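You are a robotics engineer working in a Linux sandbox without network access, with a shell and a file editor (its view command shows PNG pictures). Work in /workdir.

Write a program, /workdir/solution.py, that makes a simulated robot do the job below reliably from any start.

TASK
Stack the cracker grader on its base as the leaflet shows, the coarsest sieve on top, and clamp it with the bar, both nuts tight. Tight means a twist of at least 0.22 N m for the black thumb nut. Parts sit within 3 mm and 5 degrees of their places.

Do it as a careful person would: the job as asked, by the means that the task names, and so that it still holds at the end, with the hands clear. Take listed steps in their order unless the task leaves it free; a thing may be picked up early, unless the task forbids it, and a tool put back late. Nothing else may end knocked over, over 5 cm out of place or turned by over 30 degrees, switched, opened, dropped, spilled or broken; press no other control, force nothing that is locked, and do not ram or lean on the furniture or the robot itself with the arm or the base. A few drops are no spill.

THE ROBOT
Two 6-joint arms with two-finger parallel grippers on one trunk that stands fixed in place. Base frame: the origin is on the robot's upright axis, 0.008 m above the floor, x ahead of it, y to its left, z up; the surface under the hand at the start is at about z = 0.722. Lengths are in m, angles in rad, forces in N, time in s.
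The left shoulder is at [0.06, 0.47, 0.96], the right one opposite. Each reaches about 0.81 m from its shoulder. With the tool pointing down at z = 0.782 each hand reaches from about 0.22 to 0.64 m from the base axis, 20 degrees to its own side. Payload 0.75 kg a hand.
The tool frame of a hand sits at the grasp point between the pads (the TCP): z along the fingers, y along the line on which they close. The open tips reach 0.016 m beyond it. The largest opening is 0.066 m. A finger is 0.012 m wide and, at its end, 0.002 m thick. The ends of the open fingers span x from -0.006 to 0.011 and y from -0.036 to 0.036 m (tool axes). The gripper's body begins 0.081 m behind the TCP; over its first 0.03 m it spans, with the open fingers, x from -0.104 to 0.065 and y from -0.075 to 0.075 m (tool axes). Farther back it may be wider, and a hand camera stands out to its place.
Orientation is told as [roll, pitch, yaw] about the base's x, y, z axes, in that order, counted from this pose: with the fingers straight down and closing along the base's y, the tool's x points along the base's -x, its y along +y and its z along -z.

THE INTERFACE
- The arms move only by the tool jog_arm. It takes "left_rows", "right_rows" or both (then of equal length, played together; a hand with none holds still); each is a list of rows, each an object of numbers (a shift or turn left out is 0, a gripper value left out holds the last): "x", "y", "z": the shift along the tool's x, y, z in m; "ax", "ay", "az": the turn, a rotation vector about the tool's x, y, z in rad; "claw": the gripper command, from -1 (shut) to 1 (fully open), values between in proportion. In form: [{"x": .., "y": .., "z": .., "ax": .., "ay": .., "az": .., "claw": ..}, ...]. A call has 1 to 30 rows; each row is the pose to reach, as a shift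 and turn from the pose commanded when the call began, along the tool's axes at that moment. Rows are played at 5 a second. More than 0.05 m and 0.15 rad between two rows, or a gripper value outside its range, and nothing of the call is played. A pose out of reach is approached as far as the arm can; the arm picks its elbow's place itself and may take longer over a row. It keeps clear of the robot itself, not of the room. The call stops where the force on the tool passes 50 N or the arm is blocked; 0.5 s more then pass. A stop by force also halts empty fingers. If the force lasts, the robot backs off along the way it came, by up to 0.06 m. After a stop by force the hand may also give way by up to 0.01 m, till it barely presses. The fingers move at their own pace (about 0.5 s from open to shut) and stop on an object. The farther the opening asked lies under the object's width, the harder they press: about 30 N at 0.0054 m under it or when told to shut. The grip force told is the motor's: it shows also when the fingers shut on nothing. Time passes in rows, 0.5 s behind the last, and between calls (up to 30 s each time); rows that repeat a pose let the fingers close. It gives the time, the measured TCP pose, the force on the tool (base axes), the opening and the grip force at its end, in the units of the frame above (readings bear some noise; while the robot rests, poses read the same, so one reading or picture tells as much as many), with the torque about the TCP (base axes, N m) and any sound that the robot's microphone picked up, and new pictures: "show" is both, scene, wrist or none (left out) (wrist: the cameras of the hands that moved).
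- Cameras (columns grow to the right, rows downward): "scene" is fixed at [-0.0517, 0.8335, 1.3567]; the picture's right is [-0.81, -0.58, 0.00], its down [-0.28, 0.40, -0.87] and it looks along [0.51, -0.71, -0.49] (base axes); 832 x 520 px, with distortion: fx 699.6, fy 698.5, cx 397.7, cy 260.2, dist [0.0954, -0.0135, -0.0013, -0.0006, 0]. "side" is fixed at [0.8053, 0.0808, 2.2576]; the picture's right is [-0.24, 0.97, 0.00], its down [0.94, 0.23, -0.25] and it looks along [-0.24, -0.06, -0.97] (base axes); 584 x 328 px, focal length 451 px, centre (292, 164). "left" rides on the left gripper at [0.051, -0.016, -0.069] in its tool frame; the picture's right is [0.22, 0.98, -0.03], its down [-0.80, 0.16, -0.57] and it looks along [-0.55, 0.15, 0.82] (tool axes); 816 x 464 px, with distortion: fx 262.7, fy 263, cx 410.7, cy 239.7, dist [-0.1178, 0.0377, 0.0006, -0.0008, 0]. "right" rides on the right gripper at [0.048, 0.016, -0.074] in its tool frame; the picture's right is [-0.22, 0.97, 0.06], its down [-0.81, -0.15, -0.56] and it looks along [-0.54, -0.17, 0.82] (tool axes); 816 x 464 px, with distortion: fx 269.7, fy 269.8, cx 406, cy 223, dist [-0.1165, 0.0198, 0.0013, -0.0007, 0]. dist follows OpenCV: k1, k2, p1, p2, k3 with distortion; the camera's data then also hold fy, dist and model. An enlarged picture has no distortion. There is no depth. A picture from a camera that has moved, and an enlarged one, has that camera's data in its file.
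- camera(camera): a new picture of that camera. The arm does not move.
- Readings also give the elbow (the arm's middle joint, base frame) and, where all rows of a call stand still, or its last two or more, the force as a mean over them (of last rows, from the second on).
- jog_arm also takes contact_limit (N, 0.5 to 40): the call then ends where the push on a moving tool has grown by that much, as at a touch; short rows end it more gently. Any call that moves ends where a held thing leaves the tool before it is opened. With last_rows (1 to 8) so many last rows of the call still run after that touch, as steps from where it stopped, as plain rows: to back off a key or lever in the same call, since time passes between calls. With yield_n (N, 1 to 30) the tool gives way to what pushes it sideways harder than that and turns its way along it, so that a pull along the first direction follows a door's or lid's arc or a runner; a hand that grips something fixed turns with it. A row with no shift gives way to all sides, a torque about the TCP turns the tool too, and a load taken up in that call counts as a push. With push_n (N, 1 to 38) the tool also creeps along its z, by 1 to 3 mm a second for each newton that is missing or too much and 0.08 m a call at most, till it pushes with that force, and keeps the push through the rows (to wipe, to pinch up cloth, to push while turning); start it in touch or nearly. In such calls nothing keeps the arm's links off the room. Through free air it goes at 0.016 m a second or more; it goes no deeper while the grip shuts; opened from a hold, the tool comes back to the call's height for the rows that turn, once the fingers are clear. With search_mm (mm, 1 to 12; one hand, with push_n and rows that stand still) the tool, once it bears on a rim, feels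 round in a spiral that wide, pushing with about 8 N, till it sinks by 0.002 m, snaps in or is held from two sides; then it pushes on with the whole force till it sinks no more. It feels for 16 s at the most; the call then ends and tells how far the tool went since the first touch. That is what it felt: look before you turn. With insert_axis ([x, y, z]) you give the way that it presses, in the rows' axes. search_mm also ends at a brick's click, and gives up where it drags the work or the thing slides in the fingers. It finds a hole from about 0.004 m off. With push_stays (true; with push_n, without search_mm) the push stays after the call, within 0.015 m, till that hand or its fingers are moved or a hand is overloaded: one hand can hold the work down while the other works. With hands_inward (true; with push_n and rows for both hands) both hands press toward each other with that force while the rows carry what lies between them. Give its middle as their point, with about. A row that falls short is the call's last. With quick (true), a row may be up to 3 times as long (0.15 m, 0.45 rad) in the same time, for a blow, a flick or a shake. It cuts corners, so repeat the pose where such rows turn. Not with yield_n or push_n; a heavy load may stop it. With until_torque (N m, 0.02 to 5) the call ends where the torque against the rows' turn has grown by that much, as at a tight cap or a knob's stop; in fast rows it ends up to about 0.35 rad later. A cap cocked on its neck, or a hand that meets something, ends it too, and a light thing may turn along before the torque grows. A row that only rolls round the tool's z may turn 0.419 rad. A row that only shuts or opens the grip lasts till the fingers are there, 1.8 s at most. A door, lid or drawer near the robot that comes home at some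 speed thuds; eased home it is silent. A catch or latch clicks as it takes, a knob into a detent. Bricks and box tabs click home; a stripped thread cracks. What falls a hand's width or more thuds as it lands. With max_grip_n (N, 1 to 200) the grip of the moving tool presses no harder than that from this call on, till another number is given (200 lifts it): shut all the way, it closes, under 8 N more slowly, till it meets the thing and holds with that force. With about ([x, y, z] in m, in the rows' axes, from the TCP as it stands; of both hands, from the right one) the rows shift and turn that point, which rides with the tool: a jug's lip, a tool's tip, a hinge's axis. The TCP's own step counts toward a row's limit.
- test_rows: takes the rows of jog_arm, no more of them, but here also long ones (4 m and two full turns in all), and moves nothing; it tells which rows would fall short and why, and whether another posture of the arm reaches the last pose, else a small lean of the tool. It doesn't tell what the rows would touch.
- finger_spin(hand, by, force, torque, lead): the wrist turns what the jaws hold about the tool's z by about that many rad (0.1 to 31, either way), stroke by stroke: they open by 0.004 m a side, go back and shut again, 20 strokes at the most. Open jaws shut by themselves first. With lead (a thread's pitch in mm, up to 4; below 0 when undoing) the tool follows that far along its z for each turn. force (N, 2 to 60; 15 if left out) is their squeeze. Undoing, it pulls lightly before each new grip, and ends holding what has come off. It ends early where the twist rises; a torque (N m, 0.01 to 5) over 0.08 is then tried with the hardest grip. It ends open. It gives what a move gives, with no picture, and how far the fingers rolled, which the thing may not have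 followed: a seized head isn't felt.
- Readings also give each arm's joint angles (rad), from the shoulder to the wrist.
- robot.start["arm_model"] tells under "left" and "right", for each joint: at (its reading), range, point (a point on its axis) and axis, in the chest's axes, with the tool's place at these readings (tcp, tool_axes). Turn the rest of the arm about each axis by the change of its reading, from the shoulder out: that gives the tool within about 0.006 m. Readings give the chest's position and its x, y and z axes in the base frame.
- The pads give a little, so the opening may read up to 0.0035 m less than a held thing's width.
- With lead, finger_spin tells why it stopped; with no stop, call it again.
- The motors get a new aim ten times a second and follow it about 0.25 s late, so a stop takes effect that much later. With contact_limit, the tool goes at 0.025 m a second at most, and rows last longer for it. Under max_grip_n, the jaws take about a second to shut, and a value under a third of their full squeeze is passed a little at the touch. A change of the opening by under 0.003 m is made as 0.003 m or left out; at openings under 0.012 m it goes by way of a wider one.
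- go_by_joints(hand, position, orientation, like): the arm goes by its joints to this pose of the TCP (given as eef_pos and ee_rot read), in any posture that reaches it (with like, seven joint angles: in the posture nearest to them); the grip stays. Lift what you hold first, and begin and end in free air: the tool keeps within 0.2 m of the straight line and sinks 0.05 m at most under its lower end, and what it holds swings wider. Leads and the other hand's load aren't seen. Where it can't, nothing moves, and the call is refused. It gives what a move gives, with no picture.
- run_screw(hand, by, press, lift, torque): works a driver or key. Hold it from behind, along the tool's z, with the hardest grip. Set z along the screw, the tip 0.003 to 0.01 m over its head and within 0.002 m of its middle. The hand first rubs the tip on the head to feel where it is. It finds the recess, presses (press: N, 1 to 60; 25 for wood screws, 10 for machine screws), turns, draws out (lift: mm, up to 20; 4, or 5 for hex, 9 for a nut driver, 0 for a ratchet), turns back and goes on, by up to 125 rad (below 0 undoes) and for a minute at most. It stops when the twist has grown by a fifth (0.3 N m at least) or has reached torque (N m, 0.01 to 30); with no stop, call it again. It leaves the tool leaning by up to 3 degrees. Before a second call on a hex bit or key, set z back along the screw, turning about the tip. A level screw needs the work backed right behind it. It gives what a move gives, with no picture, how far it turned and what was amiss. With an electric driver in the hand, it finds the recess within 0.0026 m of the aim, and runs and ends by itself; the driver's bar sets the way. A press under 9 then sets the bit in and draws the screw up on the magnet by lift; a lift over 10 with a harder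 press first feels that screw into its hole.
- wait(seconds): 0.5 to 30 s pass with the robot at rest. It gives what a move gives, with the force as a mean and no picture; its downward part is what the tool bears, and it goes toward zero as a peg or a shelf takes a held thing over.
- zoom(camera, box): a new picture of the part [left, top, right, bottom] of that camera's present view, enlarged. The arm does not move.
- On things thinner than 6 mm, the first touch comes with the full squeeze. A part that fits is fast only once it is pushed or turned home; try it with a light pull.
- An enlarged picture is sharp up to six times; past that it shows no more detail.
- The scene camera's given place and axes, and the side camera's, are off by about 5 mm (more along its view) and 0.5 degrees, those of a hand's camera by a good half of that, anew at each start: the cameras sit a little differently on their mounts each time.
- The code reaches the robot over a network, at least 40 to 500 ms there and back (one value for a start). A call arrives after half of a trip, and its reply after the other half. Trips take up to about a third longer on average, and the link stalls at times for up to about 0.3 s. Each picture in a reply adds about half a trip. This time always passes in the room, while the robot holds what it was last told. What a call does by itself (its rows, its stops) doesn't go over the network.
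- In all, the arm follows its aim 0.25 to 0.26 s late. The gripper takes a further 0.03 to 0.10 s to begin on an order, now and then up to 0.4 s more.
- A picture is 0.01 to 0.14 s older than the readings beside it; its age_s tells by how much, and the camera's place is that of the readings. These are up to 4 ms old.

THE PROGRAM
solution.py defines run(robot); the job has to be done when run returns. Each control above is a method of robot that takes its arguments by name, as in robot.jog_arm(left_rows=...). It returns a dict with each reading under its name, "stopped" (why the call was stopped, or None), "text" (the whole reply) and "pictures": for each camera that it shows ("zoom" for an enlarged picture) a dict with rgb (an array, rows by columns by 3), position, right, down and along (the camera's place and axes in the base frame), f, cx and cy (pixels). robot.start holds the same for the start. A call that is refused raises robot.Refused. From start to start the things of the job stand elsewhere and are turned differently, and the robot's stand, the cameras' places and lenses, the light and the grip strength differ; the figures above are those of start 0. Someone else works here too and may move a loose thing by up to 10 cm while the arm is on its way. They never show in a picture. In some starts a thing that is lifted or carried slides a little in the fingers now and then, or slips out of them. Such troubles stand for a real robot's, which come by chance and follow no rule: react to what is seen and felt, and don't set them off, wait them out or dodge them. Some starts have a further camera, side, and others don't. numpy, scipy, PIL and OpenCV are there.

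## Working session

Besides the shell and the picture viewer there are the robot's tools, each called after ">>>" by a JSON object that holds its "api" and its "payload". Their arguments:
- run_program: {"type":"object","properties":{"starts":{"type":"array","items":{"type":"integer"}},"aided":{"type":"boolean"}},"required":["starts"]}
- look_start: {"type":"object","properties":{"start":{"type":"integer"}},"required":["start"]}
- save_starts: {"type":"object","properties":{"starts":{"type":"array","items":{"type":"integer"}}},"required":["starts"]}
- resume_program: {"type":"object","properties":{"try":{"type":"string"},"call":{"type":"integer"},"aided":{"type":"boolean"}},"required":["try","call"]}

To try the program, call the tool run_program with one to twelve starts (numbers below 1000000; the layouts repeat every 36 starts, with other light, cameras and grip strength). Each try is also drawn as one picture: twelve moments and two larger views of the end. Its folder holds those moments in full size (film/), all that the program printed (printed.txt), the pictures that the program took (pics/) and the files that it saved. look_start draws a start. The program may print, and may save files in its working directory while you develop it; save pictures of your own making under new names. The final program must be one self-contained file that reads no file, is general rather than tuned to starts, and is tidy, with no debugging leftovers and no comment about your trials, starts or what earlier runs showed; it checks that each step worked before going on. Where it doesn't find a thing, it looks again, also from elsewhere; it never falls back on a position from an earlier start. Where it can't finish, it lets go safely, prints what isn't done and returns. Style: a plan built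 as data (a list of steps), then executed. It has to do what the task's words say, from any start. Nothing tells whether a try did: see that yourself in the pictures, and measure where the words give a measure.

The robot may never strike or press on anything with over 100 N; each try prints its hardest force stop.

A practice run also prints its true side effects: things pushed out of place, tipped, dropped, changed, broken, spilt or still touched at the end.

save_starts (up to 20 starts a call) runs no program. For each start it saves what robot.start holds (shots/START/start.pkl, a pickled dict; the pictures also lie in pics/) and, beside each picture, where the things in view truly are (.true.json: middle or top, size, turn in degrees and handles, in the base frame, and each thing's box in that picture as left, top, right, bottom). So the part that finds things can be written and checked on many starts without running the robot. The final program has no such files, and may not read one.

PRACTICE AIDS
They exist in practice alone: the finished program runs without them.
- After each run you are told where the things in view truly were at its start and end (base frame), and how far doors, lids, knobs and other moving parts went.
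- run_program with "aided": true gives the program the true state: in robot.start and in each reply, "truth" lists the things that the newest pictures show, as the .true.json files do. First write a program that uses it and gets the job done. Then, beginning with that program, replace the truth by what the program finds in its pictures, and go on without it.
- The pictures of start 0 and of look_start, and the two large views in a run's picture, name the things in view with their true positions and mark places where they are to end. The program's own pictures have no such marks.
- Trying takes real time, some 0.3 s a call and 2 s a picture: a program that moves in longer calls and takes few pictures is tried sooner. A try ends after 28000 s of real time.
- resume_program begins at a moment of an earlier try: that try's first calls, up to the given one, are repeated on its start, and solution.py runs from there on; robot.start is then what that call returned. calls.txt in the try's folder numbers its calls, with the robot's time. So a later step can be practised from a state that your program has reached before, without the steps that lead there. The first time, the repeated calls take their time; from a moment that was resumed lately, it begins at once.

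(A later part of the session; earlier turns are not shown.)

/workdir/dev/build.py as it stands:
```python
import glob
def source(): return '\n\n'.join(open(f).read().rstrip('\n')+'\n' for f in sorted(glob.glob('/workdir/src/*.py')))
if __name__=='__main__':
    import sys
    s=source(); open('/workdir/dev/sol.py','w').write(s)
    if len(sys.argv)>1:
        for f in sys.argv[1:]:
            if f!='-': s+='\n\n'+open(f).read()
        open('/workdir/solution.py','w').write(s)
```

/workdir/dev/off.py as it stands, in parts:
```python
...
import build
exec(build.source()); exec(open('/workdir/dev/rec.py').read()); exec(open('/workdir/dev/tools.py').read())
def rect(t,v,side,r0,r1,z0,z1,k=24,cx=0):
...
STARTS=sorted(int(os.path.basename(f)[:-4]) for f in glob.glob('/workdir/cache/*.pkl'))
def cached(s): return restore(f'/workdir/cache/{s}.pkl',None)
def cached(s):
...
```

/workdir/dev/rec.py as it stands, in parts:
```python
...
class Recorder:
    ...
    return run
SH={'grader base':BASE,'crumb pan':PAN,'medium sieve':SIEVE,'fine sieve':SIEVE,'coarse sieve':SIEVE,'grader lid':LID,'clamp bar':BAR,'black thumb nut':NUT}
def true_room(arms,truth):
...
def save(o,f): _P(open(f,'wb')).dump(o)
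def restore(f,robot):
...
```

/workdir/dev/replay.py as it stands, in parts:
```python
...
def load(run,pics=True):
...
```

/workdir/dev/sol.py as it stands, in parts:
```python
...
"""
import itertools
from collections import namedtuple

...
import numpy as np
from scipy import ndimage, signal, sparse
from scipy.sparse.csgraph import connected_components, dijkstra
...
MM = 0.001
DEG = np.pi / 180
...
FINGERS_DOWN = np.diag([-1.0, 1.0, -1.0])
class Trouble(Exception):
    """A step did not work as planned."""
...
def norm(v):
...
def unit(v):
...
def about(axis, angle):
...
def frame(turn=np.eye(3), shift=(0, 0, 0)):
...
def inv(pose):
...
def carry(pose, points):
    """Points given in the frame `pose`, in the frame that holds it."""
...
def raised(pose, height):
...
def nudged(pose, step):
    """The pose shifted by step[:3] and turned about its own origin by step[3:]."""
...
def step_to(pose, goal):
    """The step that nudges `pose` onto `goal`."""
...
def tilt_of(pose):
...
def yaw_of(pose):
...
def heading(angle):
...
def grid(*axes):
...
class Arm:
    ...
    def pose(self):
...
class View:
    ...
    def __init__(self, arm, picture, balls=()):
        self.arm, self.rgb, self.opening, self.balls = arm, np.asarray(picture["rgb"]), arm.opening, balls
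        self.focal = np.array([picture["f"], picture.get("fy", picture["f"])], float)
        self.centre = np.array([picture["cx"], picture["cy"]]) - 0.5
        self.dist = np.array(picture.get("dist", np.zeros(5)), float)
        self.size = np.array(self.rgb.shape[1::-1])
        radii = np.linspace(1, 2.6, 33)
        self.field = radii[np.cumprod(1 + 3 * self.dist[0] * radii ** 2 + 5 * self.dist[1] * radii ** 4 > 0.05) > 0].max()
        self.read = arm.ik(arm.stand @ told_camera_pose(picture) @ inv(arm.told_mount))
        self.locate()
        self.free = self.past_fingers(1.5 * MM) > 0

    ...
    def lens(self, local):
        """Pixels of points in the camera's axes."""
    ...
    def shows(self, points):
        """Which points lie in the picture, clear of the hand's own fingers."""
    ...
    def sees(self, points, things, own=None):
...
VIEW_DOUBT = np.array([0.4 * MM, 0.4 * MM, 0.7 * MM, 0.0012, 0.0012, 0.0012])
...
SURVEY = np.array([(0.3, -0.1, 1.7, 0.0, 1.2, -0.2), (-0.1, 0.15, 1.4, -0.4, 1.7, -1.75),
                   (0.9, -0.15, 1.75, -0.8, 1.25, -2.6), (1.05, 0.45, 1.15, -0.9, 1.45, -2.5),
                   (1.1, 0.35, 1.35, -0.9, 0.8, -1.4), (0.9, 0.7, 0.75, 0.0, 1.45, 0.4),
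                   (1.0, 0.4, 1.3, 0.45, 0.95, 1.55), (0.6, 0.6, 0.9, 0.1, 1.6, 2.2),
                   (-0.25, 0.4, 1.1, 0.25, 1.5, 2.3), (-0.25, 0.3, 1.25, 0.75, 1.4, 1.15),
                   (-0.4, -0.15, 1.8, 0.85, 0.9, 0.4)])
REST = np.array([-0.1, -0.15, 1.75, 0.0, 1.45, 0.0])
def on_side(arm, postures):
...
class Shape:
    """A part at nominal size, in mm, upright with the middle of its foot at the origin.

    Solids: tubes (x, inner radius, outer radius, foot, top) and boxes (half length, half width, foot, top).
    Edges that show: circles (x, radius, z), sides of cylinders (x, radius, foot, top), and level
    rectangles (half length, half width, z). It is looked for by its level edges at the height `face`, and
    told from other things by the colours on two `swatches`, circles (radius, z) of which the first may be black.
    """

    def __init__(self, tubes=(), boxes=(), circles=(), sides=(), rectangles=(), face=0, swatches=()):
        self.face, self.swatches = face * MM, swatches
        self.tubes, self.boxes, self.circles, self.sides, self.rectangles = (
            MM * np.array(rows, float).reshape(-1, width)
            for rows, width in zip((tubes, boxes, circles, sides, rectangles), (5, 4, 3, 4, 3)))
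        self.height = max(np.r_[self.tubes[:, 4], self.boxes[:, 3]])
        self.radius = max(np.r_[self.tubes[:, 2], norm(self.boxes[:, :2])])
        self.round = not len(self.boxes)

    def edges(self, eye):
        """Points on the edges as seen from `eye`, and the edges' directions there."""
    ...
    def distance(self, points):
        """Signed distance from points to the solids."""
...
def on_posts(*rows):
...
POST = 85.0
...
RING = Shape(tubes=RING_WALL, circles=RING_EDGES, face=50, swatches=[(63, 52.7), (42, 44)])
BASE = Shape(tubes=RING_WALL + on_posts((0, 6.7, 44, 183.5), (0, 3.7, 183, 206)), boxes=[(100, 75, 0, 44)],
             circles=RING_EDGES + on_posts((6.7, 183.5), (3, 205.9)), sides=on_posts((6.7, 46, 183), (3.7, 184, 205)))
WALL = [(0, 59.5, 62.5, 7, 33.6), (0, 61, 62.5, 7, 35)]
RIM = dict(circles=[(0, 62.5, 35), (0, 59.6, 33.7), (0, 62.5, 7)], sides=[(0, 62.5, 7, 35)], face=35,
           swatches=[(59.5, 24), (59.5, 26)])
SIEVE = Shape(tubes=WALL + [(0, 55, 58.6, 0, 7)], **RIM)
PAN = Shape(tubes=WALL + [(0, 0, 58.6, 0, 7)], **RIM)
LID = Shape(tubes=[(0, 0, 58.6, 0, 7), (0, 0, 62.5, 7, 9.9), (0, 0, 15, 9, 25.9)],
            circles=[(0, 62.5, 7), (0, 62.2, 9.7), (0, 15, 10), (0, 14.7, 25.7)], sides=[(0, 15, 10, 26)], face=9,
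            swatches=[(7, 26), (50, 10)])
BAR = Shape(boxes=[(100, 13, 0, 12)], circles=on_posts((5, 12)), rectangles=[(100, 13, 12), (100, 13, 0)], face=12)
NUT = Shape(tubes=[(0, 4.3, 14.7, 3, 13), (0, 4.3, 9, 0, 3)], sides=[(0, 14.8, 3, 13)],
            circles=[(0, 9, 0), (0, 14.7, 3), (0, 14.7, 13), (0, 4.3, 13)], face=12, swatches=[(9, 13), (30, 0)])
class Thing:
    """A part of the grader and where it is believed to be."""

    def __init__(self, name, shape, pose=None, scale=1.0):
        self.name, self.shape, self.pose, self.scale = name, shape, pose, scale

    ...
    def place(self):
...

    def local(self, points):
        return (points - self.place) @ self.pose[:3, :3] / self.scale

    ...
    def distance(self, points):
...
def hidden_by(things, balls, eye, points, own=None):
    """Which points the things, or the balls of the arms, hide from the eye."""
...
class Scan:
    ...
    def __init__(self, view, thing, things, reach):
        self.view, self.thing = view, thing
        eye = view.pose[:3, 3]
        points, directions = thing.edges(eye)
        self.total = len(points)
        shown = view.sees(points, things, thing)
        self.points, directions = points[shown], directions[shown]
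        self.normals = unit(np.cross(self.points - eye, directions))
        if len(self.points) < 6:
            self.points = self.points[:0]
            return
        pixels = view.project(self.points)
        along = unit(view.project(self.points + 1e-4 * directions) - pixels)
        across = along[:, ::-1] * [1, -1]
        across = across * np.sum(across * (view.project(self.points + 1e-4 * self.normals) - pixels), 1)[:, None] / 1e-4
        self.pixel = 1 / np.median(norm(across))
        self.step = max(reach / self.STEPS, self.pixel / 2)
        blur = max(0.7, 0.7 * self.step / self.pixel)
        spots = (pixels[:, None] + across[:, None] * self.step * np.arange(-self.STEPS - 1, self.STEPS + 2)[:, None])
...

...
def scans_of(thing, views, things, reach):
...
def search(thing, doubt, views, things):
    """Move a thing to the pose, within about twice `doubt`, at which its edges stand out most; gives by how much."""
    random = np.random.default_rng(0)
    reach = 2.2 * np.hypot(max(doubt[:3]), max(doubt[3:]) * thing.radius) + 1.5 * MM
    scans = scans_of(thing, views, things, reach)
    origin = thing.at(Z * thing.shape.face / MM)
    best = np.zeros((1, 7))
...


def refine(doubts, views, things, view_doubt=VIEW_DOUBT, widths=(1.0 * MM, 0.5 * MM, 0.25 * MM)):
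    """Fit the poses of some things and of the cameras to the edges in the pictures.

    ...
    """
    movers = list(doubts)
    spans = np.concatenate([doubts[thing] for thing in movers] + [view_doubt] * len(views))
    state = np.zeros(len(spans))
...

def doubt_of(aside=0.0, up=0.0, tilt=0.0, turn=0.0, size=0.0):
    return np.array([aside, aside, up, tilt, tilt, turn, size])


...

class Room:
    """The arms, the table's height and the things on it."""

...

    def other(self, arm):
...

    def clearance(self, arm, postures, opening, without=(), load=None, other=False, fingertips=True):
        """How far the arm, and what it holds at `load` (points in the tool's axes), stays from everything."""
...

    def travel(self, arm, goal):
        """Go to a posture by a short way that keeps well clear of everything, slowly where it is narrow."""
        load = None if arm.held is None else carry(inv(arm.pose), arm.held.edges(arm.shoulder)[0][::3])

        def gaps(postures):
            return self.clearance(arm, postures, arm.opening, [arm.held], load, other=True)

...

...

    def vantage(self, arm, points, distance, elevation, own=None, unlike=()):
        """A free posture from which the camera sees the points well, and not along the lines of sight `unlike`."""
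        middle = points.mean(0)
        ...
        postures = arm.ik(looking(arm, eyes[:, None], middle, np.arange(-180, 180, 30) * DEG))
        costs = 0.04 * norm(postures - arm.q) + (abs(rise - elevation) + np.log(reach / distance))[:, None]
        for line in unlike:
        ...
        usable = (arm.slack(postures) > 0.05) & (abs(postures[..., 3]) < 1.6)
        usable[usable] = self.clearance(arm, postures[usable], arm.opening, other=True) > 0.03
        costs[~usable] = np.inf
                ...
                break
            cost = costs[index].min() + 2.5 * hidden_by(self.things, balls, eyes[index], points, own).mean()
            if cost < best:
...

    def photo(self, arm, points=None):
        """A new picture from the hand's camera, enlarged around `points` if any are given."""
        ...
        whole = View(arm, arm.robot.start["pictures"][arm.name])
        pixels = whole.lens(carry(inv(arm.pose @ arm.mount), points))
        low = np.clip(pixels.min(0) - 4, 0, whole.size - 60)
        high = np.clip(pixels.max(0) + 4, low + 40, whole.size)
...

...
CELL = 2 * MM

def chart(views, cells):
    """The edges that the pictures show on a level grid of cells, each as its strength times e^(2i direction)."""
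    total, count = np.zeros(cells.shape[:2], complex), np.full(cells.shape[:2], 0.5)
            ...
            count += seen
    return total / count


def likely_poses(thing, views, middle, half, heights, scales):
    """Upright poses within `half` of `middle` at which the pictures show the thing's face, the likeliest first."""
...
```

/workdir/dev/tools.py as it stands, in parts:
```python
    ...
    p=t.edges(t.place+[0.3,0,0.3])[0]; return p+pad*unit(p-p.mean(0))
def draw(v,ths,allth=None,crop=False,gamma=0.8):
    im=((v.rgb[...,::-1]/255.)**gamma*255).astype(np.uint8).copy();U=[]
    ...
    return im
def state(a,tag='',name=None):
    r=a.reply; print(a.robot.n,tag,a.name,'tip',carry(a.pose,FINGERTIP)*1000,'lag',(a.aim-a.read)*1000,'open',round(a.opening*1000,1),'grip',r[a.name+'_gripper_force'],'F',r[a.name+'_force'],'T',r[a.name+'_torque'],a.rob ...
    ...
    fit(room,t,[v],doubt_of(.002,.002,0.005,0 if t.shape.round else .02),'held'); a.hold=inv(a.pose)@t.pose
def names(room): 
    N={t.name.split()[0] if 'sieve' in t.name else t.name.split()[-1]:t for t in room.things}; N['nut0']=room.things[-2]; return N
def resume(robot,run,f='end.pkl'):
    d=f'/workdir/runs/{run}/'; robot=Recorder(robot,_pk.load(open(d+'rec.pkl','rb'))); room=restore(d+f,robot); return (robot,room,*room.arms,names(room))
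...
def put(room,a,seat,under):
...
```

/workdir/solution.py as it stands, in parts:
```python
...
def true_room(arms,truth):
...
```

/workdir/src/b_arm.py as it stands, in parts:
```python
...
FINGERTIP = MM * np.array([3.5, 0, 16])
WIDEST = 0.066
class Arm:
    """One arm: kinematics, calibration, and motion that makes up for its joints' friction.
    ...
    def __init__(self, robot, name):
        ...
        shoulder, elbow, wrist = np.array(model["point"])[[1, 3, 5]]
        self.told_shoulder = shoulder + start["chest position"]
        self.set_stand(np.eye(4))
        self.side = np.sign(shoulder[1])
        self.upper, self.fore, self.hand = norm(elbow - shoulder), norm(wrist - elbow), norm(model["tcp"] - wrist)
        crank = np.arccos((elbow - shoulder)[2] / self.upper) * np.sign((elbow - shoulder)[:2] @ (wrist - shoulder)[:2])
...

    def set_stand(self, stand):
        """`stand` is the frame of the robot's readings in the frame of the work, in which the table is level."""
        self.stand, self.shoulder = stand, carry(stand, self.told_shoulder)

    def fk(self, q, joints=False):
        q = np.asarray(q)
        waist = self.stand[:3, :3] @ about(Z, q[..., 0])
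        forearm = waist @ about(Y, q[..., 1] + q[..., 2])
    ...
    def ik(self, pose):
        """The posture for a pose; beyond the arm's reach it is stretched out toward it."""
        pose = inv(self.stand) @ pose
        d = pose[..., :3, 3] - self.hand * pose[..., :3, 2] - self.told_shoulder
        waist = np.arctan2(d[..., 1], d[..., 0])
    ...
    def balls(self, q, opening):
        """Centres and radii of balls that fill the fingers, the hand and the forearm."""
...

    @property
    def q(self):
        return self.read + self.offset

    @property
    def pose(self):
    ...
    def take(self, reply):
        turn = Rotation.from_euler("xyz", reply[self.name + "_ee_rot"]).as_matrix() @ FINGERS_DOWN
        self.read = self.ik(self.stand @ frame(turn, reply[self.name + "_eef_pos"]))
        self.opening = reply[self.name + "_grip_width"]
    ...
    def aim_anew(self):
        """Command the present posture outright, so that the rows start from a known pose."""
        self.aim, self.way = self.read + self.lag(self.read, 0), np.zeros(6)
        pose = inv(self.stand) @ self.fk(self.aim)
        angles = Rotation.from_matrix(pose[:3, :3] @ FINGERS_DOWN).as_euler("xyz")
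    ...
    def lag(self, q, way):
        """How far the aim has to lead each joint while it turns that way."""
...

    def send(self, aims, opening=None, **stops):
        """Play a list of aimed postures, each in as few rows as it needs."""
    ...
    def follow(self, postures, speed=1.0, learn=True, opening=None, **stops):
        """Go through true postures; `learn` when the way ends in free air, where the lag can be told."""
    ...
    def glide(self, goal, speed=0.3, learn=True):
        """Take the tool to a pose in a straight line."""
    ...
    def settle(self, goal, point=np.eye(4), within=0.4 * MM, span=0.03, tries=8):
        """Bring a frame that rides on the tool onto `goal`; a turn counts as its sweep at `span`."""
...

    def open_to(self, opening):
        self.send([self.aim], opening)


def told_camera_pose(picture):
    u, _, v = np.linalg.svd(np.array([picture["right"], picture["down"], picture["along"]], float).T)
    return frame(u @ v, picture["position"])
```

```bash
cd /workdir && python3 - <<'E'
p='/workdir/src/h_find.py'; s=open(p).read()
s=s[:s.index('def likely_poses')]+'''def likely_poses(thing, views, middle, half, heights):
    """Upright poses within `half` of `middle` at which the pictures show the thing's face, the likeliest first."""
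    margin = int(thing.radius / CELL) + 2
    x, y = (CELL * np.arange(-count, count + 1) for count in (half * np.ones(2) / CELL).astype(int) + margin)
    cells = np.stack(np.broadcast_arrays(middle[0] + x[:, None], middle[1] + y, 0), -1)
    points, directions = thing.shape.edges(X)
    on_face = (abs(points[:, 2] - thing.shape.face) < 3 * MM) & (directions[:, 2] == 0)
    best = np.zeros((3, len(x) - 2 * margin, len(y) - 2 * margin))
    for height in heights:
        edges = chart(views, cells + Z * (height + thing.shape.face * thing.scale))[0]
        for yaw in [0] if thing.shape.round else np.arange(0, np.pi, 2 * CELL / thing.radius):
            stencil = np.zeros((2 * margin + 1,) * 2, complex)
            at = np.round(points[on_face] @ about(Z, yaw).T * thing.scale / CELL).astype(int) + margin
            np.add.at(stencil, (at[:, 0], at[:, 1]), (directions[on_face] @ [1, 1j, 0] * np.exp(1j * yaw)) ** 2)
            score = signal.correlate(edges, stencil, "valid", "fft").real / on_face.sum()
            best = np.where(score > best[0], np.broadcast_arrays(score, height, yaw), best)
    score, height, yaw = best
    peaks = np.argwhere((score == ndimage.maximum_filter(score, 15)) & (score > 0.1))
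    return [frame(about(Z, yaw[i, j]), cells[i + margin, j + margin] + Z * height[i, j])
            for i, j in sorted(peaks, key=lambda at: -score[tuple(at)])[:30]]


def colour_of(thing, views, things):
    """The name of the colour that the pictures show where the thing is believed to be."""
    colours = []
    for radius, z in thing.shape.swatches:
        points = thing.at(radius * heading(np.arange(32) * np.pi / 16) + Z * z)
        samples = np.vstack([view.colours(points)[view.sees(points, things + [thing], thing)] for view in views])
        colours.append(np.log(np.median(samples, 0) + 8) if len(samples) else np.full(3, np.nan))
    if not colours:
        return "pale"
    red, green, blue = colours[0]
    print('      col',thing.name,np.array([red-green,green-blue,blue-red,np.mean(colours[-1] - colours[0])]))#DBG
    signs = {"red": (red - green) / 0.65, "yellow": (green - blue) / 0.6, "blue": (blue - red) / 0.45,
             "black": np.max(colours[-1] - colours[0]) / 0.3, "pale": 1}
    return max(signs, key=lambda name: np.nan_to_num(signs[name]))


def recognise(thing, doubt, views, things):
    """Fit a thing near where it is believed to be; False, leaving its pose, where it is not there."""
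    before = thing.pose, thing.scale
    standing_out = search(thing, doubt, views, things)
    refine({thing: doubt}, views, things, 0 * VIEW_DOUBT)
    print('    rec',thing.name,len(views),step_to(before[0],thing.pose)*1000,'out %.2f match %.2f shown %.2f scale %.3f'%(standing_out,thing.match,thing.shown,thing.scale)); DRAW(views,[thing],things,'rec')#DBG
    if thing.match > 0.6 and standing_out > 0.08 and colour_of(thing, views, things) == thing.colour:
        return True
    thing.pose, thing.scale = before
    return False


def find(thing, doubt, views, things, middle, half, heights):
    """Look for a thing in a whole area, with its foot at one of the heights; whether it was found."""
    before, others = thing.pose, [other for other in things if other is not thing]
    for thing.pose in likely_poses(thing, views, middle, half, heights):
        if (all(other.distance(thing.place + Z * thing.height / 2) > 5 * MM for other in others)
                and colour_of(thing, views, others) == thing.colour and recognise(thing, doubt, views, others)):
            return True
    thing.pose = before
    return False
'''
s=s.replace("    return total / count\n","    return total / count, count > 1\n").replace('''each as its strength times e^(2i direction)."""''','''each as its strength times e^(2i direction),
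    and which cells they show at all."""''')
open(p,'w').write(s)
p='/workdir/src/d_shapes.py'; s=open(p).read()
s=s.replace('''pose=None, scale=1.0):
        self.name, self.shape, self.pose, self.scale = name, shape, pose, scale''','''pose=None, scale=1.0, colour="pale"):
        self.name, self.shape, self.pose, self.scale, self.colour = name, shape, pose, scale, colour''')
s=s.replace("swatches=[(59.5, 24), (59.5, 26)]","swatches=[(59.5, 25)]").replace('''told from other things by the colours on two `swatches`, circles (radius, z) of which the first may be black.''','''told from other things by its colour on the first of its `swatches`, circles (radius, z); a second one is for comparison.''')
s=s.replace("sides=on_posts((6.7, 46, 183), (3.7, 184, 205)))","sides=on_posts((6.7, 46, 183), (3.7, 184, 205)),\n             face=50)")
open(p,'w').write(s)
p='/workdir/dev/build.py'
open(p,'w').write('''import glob
def source(dbg=True):
    s='\\n\\n'.join(open(f).read().rstrip('\\n')+'\\n' for f in sorted(glob.glob('/workdir/src/*.py')))
    return s if dbg else ''.join(l for l in s.splitlines(True) if not l.rstrip().endswith('#DBG'))
if __name__=='__main__':
    import sys
    s=source('-' not in sys.argv); open('/workdir/dev/sol.py','w').write(s)
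    if len(sys.argv)>1:
        for f in sys.argv[1:]:
            if f!='-': s+='\\n\\n'+open(f).read()
        open('/workdir/solution.py','w').write(s)
''')
E
cat >> dev/off.py <<'E'
def DRAW(*a): pass
E
cat > dev/t13.py <<'E'
from off import *
for s in STARTS[int(sys.argv[1])::2]:
    room,views,spots,truth=cached(s); tr=true_room(room.arms,truth); t0=time.time(); print('=====',s)
    b=Thing('base',RING,colour='black'); assert find(b,doubt_of(.002,.004,0,0,.04),views,[],(0.48,0.1),(0.22,0.4),np.arange(.70,.765,.008))
    b.shape=BASE; b.colour='pale'; p=b.pose; R=[]
    for yaw in np.arange(0,180,15)*DEG:
        b.pose=p@frame(about(Z,yaw)); R.append((search(b,doubt_of(0,0,0.005,.08),views[::2],[]),b.pose))
    b.pose=max(R,key=lambda r:r[0])[1]; recognise(b,doubt_of(.002,.002,.015,.02,.02),views,[]); T=[b]
    for nm,sh,c in(('lid',LID,'black'),('coarse',SIEVE,'red'),('medium',SIEVE,'yellow'),('fine',SIEVE,'blue'),('pan',PAN,'pale'),('bar',BAR,'pale'),('nut',NUT,'black'),('nut',NUT,'black')):
        t=Thing(nm,sh,None,b.scale,c)
        if find(t,doubt_of(.003,.004,.05,0 if sh.round else .03),views,T,(0.5,0.05),(0.32,0.75),b.place[2]+np.array([.001,.009])): T.append(t)
        else: print('NOT FOUND',nm)
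    Q=np.array([t.place+t.pose[:3,2]*t.height/2 for t in T]); M=[min(tr.things,key=lambda u:norm((u.place-t.place)[:2])) for t in T]; P=np.array([u.place+Z*u.height/2 for u in M])
    A,k=cv2.estimateAffine3D(Q,P,force_rotation=True); E=(k*Q@A[:,:3].T+A[:,3]-P)*1000
    print('#',s,'frame scale %.4f'%k,'size %.3f'%(b.scale*k/M[0].scale),'base tilt err',(A[:,:3]@b.pose[:3,2])[:2]/DEG,' '.join('%s%s %.1f/%.1f/%.1f°'%(t.name,'' if t.name in u.name else 'WRONG',norm(e[:2]),e[2],tilt_of(t.pose)/DEG) for t,u,e in zip(T,M,E)),round(time.time()-t0),flush=True)
E
cd dev; (python3 t13.py 0 > /tmp/o0 2>&1 & python3 t13.py 1 > /tmp/o1 2>&1; wait); cat /tmp/o0 /tmp/o1 | grep -E "^#|NOT|Error"; cat /tmp/o0 /tmp/o1 | grep " rec" | sed -E 's/\[.*\]//' | awk '{a[$2]=a[$2]" "$5"/"$7} END{for(k in a) print k,a[k]}'
```

```text
# 37 frame scale 1.0029 size 0.992 base tilt err [0.03 0.21] base 0.6/-0.5/0.3° lid 0.9/0.1/0.7° coarse 0.2/-0.0/1.3° medium 0.4/0.6/3.1° fine 0.7/0.3/1.2° pan 0.8/-0.3/6.0° bar 0.7/0.1/0.5° nut 0.6/-0.2/0.7° nut 0.3/-0.1/0.4° 56
# 113 frame scale 0.9960 size 0.992 base tilt err [0.25 0.22] base 0.4/-0.6/0.3° lid 0.3/-0.5/0.1° coarse 0.4/0.2/1.4° medium 1.1/1.8/1.0° fine 1.1/-0.8/6.8° pan 0.3/0.1/7.5° bar 0.4/0.6/2.7° nut 0.7/-0.5/1.4° nut 0.1/-0.3/0.5° 48
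# 194 frame scale 0.9977 size 0.992 base tilt err [0.02 0.15] base 0.9/-0.2/0.2° lid 0.3/-0.2/0.1° coarse 0.4/0.2/1.2° medium 0.7/0.2/1.6° fine 0.4/0.1/0.9° pan 0.7/0.2/1.2° bar 0.1/-0.3/0.6° nut 0.1/0.0/1.7° nut 0.6/0.1/2.0° 61
# 269 frame scale 0.9986 size 0.990 base tilt err [0.41 0.14] base 0.5/-0.1/0.4° lid 0.6/-0.7/0.5° coarse 0.3/0.4/0.2° medium 0.5/0.2/1.8° fine 0.3/-0.1/0.9° pan 0.0/0.4/2.1° bar 1.0/-0.0/2.0° nut 0.5/0.2/0.9° nut 0.9/-0.2/1.7° 56
# 351 frame scale 1.0021 size 0.990 base tilt err [0.4  0.03] base 0.5/0.1/0.3° lid 0.5/-0.4/1.4° coarse 0.7/-0.1/0.8° medium 0.4/0.1/0.9° fine 0.9/-0.8/0.2° pan 1.4/0.8/2.4° bar 0.4/0.7/1.2° nut 0.7/-0.1/2.7° nut 0.4/-0.2/1.5° 53
# 398 frame scale 1.0021 size 0.993 base tilt err [-0.2   0.21] base 0.2/-0.3/0.3° lid 0.3/-0.2/0.7° coarse 0.3/-0.2/1.6° medium 0.3/0.7/1.0° fine 0.1/-0.1/1.3° pan 0.2/0.7/1.0° bar 0.1/-0.0/2.0° nut 0.7/-0.2/2.3° nut 0.8/-0.4/3.3° 61
# 76 frame scale 1.0069 size 0.990 base tilt err [-0.18  0.23] base 0.5/-0.1/0.6° lid 0.8/-0.7/0.9° coarse 0.5/-0.3/1.9° medium 0.4/0.6/2.8° fine 0.4/-0.2/6.8° pan 1.1/1.2/6.8° bar 0.5/0.9/1.5° nut 0.3/-1.0/4.6° nut 0.7/-0.5/7.9° 65
# 153 frame scale 0.9994 size 0.992 base tilt err [0.29 0.03] base 0.3/-0.3/0.4° lid 0.2/-0.2/0.6° coarse 0.3/-0.2/0.9° medium 0.5/0.3/0.8° fine 0.3/-0.2/1.9° pan 0.7/0.0/2.4° bar 0.6/0.8/3.2° nut 0.4/-0.0/1.8° nut 0.6/-0.2/1.2° 54
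# 231 frame scale 0.9995 size 0.993 base tilt err [0.11 0.01] base 0.4/-0.2/0.2° lid 0.5/-0.0/0.1° coarse 0.4/-0.3/1.7° medium 0.1/0.0/2.1° fine 0.5/-0.1/0.7° pan 0.2/0.4/2.5° bar 0.7/-0.1/5.7° nut 0.2/0.1/2.0° nut 0.2/0.2/0.8° 62
# 310 frame scale 1.0029 size 0.991 base tilt err [-0.35 -0.2 ] base 0.3/-0.2/0.3° lid 0.4/-0.0/0.6° coarse 0.7/-0.3/1.2° medium 0.4/0.4/1.8° fine 0.4/0.0/7.1° pan 0.4/0.3/0.5° bar 0.2/0.3/1.7° nut 0.3/0.3/1.5° nut 0.2/-0.7/1.5° 59
# 388 frame scale 1.0036 size 0.994 base tilt err [0.11 0.01] base 0.4/-0.2/0.0° lid 0.2/-0.7/0.7° coarse 0.4/0.8/1.9° medium 0.1/0.8/1.7° fine 0.2/0.1/0.3° pan 0.7/0.4/1.8° bar 0.2/-0.1/0.3° nut 0.8/-0.3/3.8° nut 0.4/-0.8/1.8° 63
# 435 frame scale 1.0052 size 0.990 base tilt err [-0.15  0.1 ] base 0.2/-0.2/0.5° lid 0.4/-0.1/0.4° coarse 0.7/-0.2/1.2° medium 0.2/0.0/1.9° fine 0.2/-0.1/3.4° pan 0.1/0.3/1.1° bar 0.5/0.4/7.4° nut 0.7/0.7/3.8° nut 0.4/-0.8/8.4° 50
pan  0.33/0.87 0.27/0.89 0.35/0.96 0.30/0.89 0.27/0.87 0.28/0.93 0.24/0.80 0.29/0.86 0.28/0.88 0.30/0.93 0.30/0.92 0.27/0.90
nut  0.32/0.92 0.30/0.93 0.28/0.93 0.27/0.93 0.34/0.96 0.32/0.94 0.31/0.97 0.29/0.92 0.25/0.97 0.25/0.93 0.28/0.96 0.28/0.94 0.25/0.90 0.25/0.86 0.28/0.95 0.28/0.92 0.32/0.96 0.30/0.97 0.30/0.95 0.29/0.95 0.32/0.93 0.28/0.94 0.25/0.90 0.23/0.89
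base  0.21/0.86 0.22/0.87 0.23/0.85 0.24/0.88 0.26/0.90 0.26/0.92 0.22/0.87 0.25/0.88 0.20/0.80 0.23/0.83 0.23/0.88 0.23/0.88 0.21/0.81 0.21/0.82 0.19/0.86 0.23/0.88 0.21/0.84 0.24/0.88 0.23/0.86 0.23/0.87 0.24/0.92 0.27/0.93 0.21/0.81 0.24/0.84
coarse  0.26/0.86 0.26/0.84 0.29/0.87 0.28/0.86 0.25/0.82 0.27/0.84 0.27/0.79 0.25/0.84 0.28/0.84 0.29/0.82 0.29/0.87 0.30/0.82
lid  0.43/0.94 0.44/0.96 0.46/0.97 0.45/0.98 0.39/0.95 0.46/0.95 0.43/0.92 0.43/0.97 0.44/0.98 0.49/0.98 0.45/0.96 0.47/0.97
medium  0.26/0.86 0.28/0.91 0.28/0.93 0.26/0.91 0.28/0.88 0.29/0.90 0.29/0.85 0.28/0.89 0.28/0.90 0.28/0.93 0.29/0.93 0.30/0.89
fine  0.32/0.84 0.26/0.84 0.31/0.87 0.32/0.87 0.28/0.81 0.29/0.87 0.25/0.84 0.32/0.88 0.31/0.87 0.27/0.88 0.30/0.90 0.24/0.85
bar  0.35/0.87 0.35/0.89 0.35/0.93 0.34/0.88 0.32/0.88 0.34/0.96 0.35/0.85 0.34/0.92 0.35/0.93 0.38/0.89 0.33/0.91 0.36/0.88
```

```bash
cd /workdir && cat /tmp/o0 /tmp/o1 | python3 -c "
import sys,numpy as np,re
np.set_printoptions(precision=2,suppress=True)
L=sys.stdin.read().splitlines();G={};B={}
for a,b,c in zip(L,L[1:],L[2:]):
    if ' col ' in b:
        v=np.array(re.search(r'\[(.*)\]',b).group(1).split(),float); n=b.split()[1]
        if ' rec ' in a: G.setdefault(n+' post',[]).append(v)
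        elif ' rec ' in c: G.setdefault(n+' pre',[]).append(v)
        else: G.setdefault(n+' rejected',[]).append(v)
for k in sorted(G): print(k,len(G[k]),np.min(G[k],0),np.max(G[k],0))
"; python3 -c "
import cv2,glob
for f in glob.glob('/workdir/runs/016*/pics/*zoom.png')[:6]: print(cv2.imread(f).shape)"
```

```text
base post 12 [ 0.02 -0.02 -0.23  1.2 ] [0.14 0.18 0.   1.3 ]
base pre 12 [-0.02  0.02 -0.27  0.56] [ 0.15  0.22 -0.04  1.37]
coarse post 12 [ 1.13 -0.2  -2.45  0.  ] [ 1.5   1.07 -1.13  0.  ]
coarse pre 12 [ 1.12 -0.2  -2.45  0.  ] [ 1.5   1.07 -1.14  0.  ]
coarse rejected 15 [-0.68 -0.67 -3.04  0.  ] [0.36 2.73 1.13 0.  ]
fine post 12 [-0.68 -0.67  0.92  0.  ] [-0.35 -0.42  1.18  0.  ]
fine pre 12 [-0.68 -0.67  0.87  0.  ] [-0.34 -0.45  1.17  0.  ]
fine rejected 19 [ 0.02 -0.11 -3.18  0.  ] [ 1.53  2.86 -0.08  0.  ]
lid post 24 [ 0.   -0.1  -0.16  0.9 ] [0.08 0.11 0.1  1.07]
medium post 12 [ 0.21  1.45 -3.04  0.  ] [ 0.38  2.71 -1.75  0.  ]
medium pre 12 [ 0.22  1.41 -3.04  0.  ] [ 0.38  2.73 -1.72  0.  ]
medium rejected 6 [-0.56 -0.59 -1.68  0.  ] [1.53 0.52 1.12 0.  ]
nut post 36 [-0.06 -0.06 -0.29  0.51] [0.22 0.11 0.12 1.12]
nut pre 12 [-0.04 -0.06 -0.29  0.53] [0.22 0.12 0.1  0.96]
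pan post 12 [-0.01  0.04 -0.25  0.  ] [ 0.13  0.19 -0.07  0.  ]
pan pre 12 [-0.    0.03 -0.25  0.  ] [ 0.14  0.17 -0.08  0.  ]
pan rejected 32 [-0.72 -0.67 -3.18  0.  ] [1.53 2.86 1.19 0.  ]
(459, 816, 3)
(459, 816, 3)
(459, 816, 3)
(459, 816, 3)
(459, 816, 3)
(459, 816, 3)
```

```bash
cd /workdir && cp -r src /tmp/src_bak1 && python3 - <<'E'
def sub(f,*pairs):
    p='/workdir/src/'+f; s=open(p).read()
    for a,b in zip(pairs[::2],pairs[1::2]):
        assert a in s,(f,a); s=s.replace(a,b)
    open(p,'w').write(s)
open('/workdir/dev/ed.py','w').write('''def sub(f,*pairs):
    p='/workdir/src/'+f; s=open(p).read()
    for a,b in zip(pairs[::2],pairs[1::2]):
        assert a in s,(f,a); s=s.replace(a,b)
    open(p,'w').write(s)
def cut(f,a,b,new):
    p='/workdir/src/'+f; s=open(p).read(); i=s.index(a); j=s.index(b,i) if b else len(s)
    open(p,'w').write(s[:i]+new+s[j:])
''')
import sys; sys.path.insert(0,'dev')
from ed import *
sub('b_arm.py','''        self.told_shoulder = shoulder + start["chest position"]
        self.set_stand(np.eye(4))
        self.side = np.sign(shoulder[1])
''','''        self.shoulder, self.side = shoulder + start["chest position"], np.sign(shoulder[1])
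''','self.stand[:3, :3] @ about','about','        pose = inv(self.stand) @ pose\n','','self.told_shoulder\n','self.shoulder\n','self.stand @ frame','frame','inv(self.stand) @ self.fk','self.fk',', **stops','')
cut('b_arm.py','    def set_stand','    def fk','')
sub('b_arm.py','''    def open_to(self, opening):
        self.send([self.aim], opening)
''','''    def open_to(self, opening):
        self.send([self.aim], opening)

    def ease(self):
        """Stop pressing on whatever the tool touches."""
        self.way = np.zeros(6)
        self.send([self.read + self.lag(self.read, 0)])
''')
sub('c_view.py','arm.stand @ ','')
cut('e_fit.py','def refine','def doubt_of','''def refine(doubts, views, things, view_doubt=VIEW_DOUBT, widths=(1.5 * MM, 0.7 * MM, 0.3 * MM)):
    """Fit the poses of some things to the edges in the pictures, allowing for errors in the cameras' poses.

    `doubts` gives for each thing how far it may shift, turn and grow. Gives for each the share of its
    visible edges that were found, of those that fix it in the level direction in which that share is least.
    """
    movers = list(doubts)
    spans = np.concatenate([doubts[thing] for thing in movers] + [view_doubt] * len(views))
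    state = np.zeros(len(spans))
    starts = [(thing.pose, thing.scale) for thing in movers]
    originals, views = views, [copy.copy(view) for view in views]
    for width in widths:
        rows = []
        for index, thing in enumerate(movers):
            for scan in scans_of(thing, views, things, 4 * width):
                slope = np.zeros((len(scan.points), len(state)))
                slope[:, 7 * index:][:, :7] = scan.slope(thing.place)
                slope[:, 7 * len(movers) + 6 * views.index(scan.view):][:, :6] = -scan.slope(scan.view.pose[:3, 3])[:, :6]
                rows.append((slope, *scan.peaks(), np.full((len(slope), 1), scan.pixel)))
        if not rows:
            return [0] * len(movers)
        normals, places, strength, pixel = map(np.vstack, zip(*rows))
        slope = normals * spans
        places = places + (slope @ state)[:, None]
        for looser in (1.6, 1.3, 1, 1, 1, 1):
            miss = places - (slope @ state)[:, None]
            pull = strength * np.exp(-0.5 * (miss / (looser * np.hypot(width, 0.8 * pixel))) ** 2)
            weight = pull.max(1) / (0.8 * pixel[:, 0] + 0.3 * MM) ** 2
            miss = np.sum(miss * pull ** 2, 1) / (np.sum(pull ** 2, 1) + 1e-12)
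            state = state + np.linalg.solve(slope.T @ (slope * weight[:, None]) + np.eye(len(state)),
                                            slope.T @ (weight * miss) - state)
        changes, errors = np.split(state * spans, [7 * len(movers)])
        for thing, (pose, scale), change in zip(movers, starts, changes.reshape(-1, 7)):
            thing.pose, thing.scale = nudged(pose, change[:6]), scale * (1 + change[6])
        for view, original, error in zip(views, originals, errors.reshape(-1, 6)):
            view.pose = nudged(original.pose, error)
    DRAW(views,movers,things)#DBG
    found = np.minimum(1, pull.max(1, keepdims=True) / 0.4)
    return [linalg.eigvalsh(level.T @ (level * found), level.T @ level + 0.2 * np.eye(2))[0]
            for level in (normals[:, 7 * index:][:, :2] for index in range(len(movers)))]


''')
sub('e_fit.py','        self.total = len(points)\n','')
sub('a_geometry.py','import itertools\n','import copy\nimport itertools\n','import ndimage, signal','import linalg, ndimage, signal')
cut('f_room.py','    def clearance','        load = None','''    def clearance(self, arm, postures, opening, without=None, load=None, precise=False):
        """How far the arm, and what it holds at `load` (points in the tool's axes), stays from the table and the things.

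        In `precise` work a gap counts the more the nearer it is to the fingertips.
        """
        centres, radii = arm.balls(postures, opening)
        if load is not None:
            centres = np.concatenate([centres, carry(arm.fk(postures), load)], -2)
            radii = np.r_[radii, np.full(len(load), 2 * MM)]
        gaps = centres[..., 2] - self.table - np.where(radii > 5 * MM, BOARD, -3 * MM)
        for thing in self.things + self.obstacles:
            if thing is not without:
                gaps = np.minimum(gaps, thing.distance(centres))
        return ((gaps - radii) * (np.maximum(12 * MM / radii, 1) if precise else 1)).min(-1)

    def apart(self, arm, postures):
        """How far the arm, with what it holds, stays from the other one, less a margin."""
        centres, radii = arm.balls(postures, WIDEST)
        centres, radii = centres[..., ::2, :], radii[::2]
        if arm.held:
            centres = np.concatenate([centres, carry(arm.fk(postures), arm.hold[None, :3, 3])], -2)
            radii = np.r_[radii, arm.held.radius]
        theirs = zip(*self.other(arm).balls(self.other(arm).q, WIDEST))
        return np.min([(norm(centres - centre) - radii).min(-1) - radius for centre, radius in theirs], 0) - 0.03

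    def rest(self, arm):
        if norm(arm.q - on_side(arm, REST)) > 0.2:
            self.go(arm, on_side(arm, REST))

    def travel(self, arm, goal):
        """Go to a posture; the other arm makes way where it has to."""
        if arm.slack(goal) < -0.1:
            raise Trouble(f"the {arm.name} arm cannot reach")
        if not self.other(arm).held and self.apart(arm, np.linspace(arm.q, goal, 12)[3:]).min() < 0.015:
            self.rest(self.other(arm))
        self.go(arm, goal)

    def go(self, arm, goal):
        """Go to a posture by a short way that keeps well clear of everything, slowly where it is narrow."""
''')
sub('f_room.py','return self.clearance(arm, postures, arm.opening, [arm.held], load, other=True)','return np.minimum(self.clearance(arm, postures, arm.opening, arm.held, load), self.apart(arm, postures))',
 'class Room:','BOARD = 8 * MM\n\n\nclass Room:','"""The arms, the table\'s height and the things on it."""','"""The arms, the table\'s height, the grader\'s parts and the obstacles. Boards may lie anywhere on the table."""',
 '''usable[usable] = self.clearance(arm, postures[usable], arm.opening, other=True) > 0.03''','''usable[usable] = np.minimum(self.clearance(arm, postures[usable], arm.opening), self.apart(arm, postures[usable])) > 0.03''',
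 'own=None, unlike=()):','own=None, unlike=(), facing=np.zeros(3)):','''sees the points well, and not along the lines of sight `unlike`."""''','''sees the points well, from the side they are `facing`,
        and not along the lines of sight `unlike`."""''','+ np.log(reach / distance))[:, None]','+ np.log(reach / distance) - 2 * lines @ facing)[:, None]',
 'hidden_by(self.things, balls','hidden_by(self.things + self.obstacles, balls',
 '''    def photo(self''','''    def look(self, arms, points, distance, elevation, own=None, unlike=()):
        """An enlarged picture of the points by each of the arms, each from another side."""
        views = []
        for arm in arms:
            lines = [view.pose[:3, 3] - points.mean(0) for view in [*unlike, *views]]
            self.travel(arm, self.vantage(arm, points, distance, elevation, own, lines))
            views.append(self.photo(arm, points))
        return views

    def photo(self''',
 '''        pixels = whole.lens(carry(inv(arm.pose @ arm.mount), points))
''','''        pixels = whole.lens(carry(inv(arm.pose @ arm.mount), points + 0.012 * unit(points - points.mean(0))))
''','arm.held.edges(arm.shoulder)[0][::3]','arm.held.outline[::3]')
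sub('d_shapes.py','''    def local(self''','''    @property
    def outline(self):
        return self.edges(self.place + X)[0]

    def local(self''')
cut('h_find.py','    if not colours:','def find(','''    if not colours:
        return "pale"
    red, green, blue = colours[0]
    signs = {"red": red - green > 0.7, "yellow": green - blue > 0.75, "blue": blue - red > 0.5,
             "black": np.mean(colours[-1] - colours[0]) > 0.2, "pale": True}
    return max(signs, key=signs.get)


def recognise(thing, doubt, views, things, by_colour=True):
    """Fit a thing near where it is believed to be; False, leaving its pose, where it is not there."""
    before = thing.pose, thing.scale
    standing_out = search(thing, doubt, views, things)
    match, = refine({thing: doubt}, views, things)
    LOG('rec',thing.name,len(views),step_to(before[0],thing.pose)*1000,'out %.2f match %.2f'%(standing_out,match),colour_of(thing,views,things))#DBG
    if match > 0.5 and standing_out > 0.08 and (not by_colour or colour_of(thing, views, things) == thing.colour):
        return True
    thing.pose, thing.scale = before
    return False


''')
cut('h_find.py','def chart','def likely_poses','''def level_cells(middle, half):
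    x, y = (CELL * np.arange(-count, count + 1) for count in np.round(half * np.ones(2) / CELL))
    return np.stack(np.broadcast_arrays(middle[0] + x[:, None], middle[1] + y, 0), -1)


def chart(views, cells, things=()):
    """The edges that the pictures show on a level grid of cells, each as its strength times e^(2i direction),
    and which cells they show at all, past the things."""
    total, count = np.zeros(cells.shape[:2], complex), np.full(cells.shape[:2], 0.5)
    for view in views:
        seen = view.shows(cells) & (unit(view.pose[:3, 3] - cells)[..., 2] > 0.45)
        seen[seen] = ~hidden_by(things, (), view.pose[:3, 3], cells[seen])
        seen = ndimage.minimum_filter(seen, 5)
        if seen.any():
            colours = cv2.GaussianBlur(view.colours(cells), (0, 0), 1)
            by_x, by_y = np.gradient(colours, axis=(0, 1))
            edges = np.sum((by_y - 1j * by_x) ** 2, 2) / (0.3 + colours.mean(2) / 150)
            total += seen * edges / (abs(edges) + 4 * np.sqrt(abs(edges)) + 6)
            count += seen
    return total / count, count > 1


''')
sub('h_find.py','''    x, y = (CELL * np.arange(-count, count + 1) for count in (half * np.ones(2) / CELL).astype(int) + margin)
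    cells = np.stack(np.broadcast_arrays(middle[0] + x[:, None], middle[1] + y, 0), -1)
    points''','''    cells = level_cells(middle, np.add(half, margin * CELL))
    points''','np.zeros((3, len(x) - 2 * margin, len(y) - 2 * margin))','np.zeros((3, 1, 1))')
sub('e_fit.py','''    random = np.random.default_rng(0)
    reach''','''    random = np.random.default_rng(0)
    doubt = doubt * [1, 1, 1, 1, 1, not thing.shape.round, 1]
    reach''')
sub('e_fit.py','''[doubts[thing] for thing in movers]''','''[doubts[thing] * thing.shape.freedom for thing in movers]''','doubt * [1, 1, 1, 1, 1, not thing.shape.round, 1]','doubt * thing.shape.freedom')
sub('d_shapes.py','''        self.round = not len(self.boxes)
''','''        self.round = not len(self.boxes)
        self.freedom = np.array([1, 1, 1, 1, 1, not self.round, 1])
''')
E
cat > src/g_grip.py <<'E'
# ---------------------------------------------------------------- choosing grips

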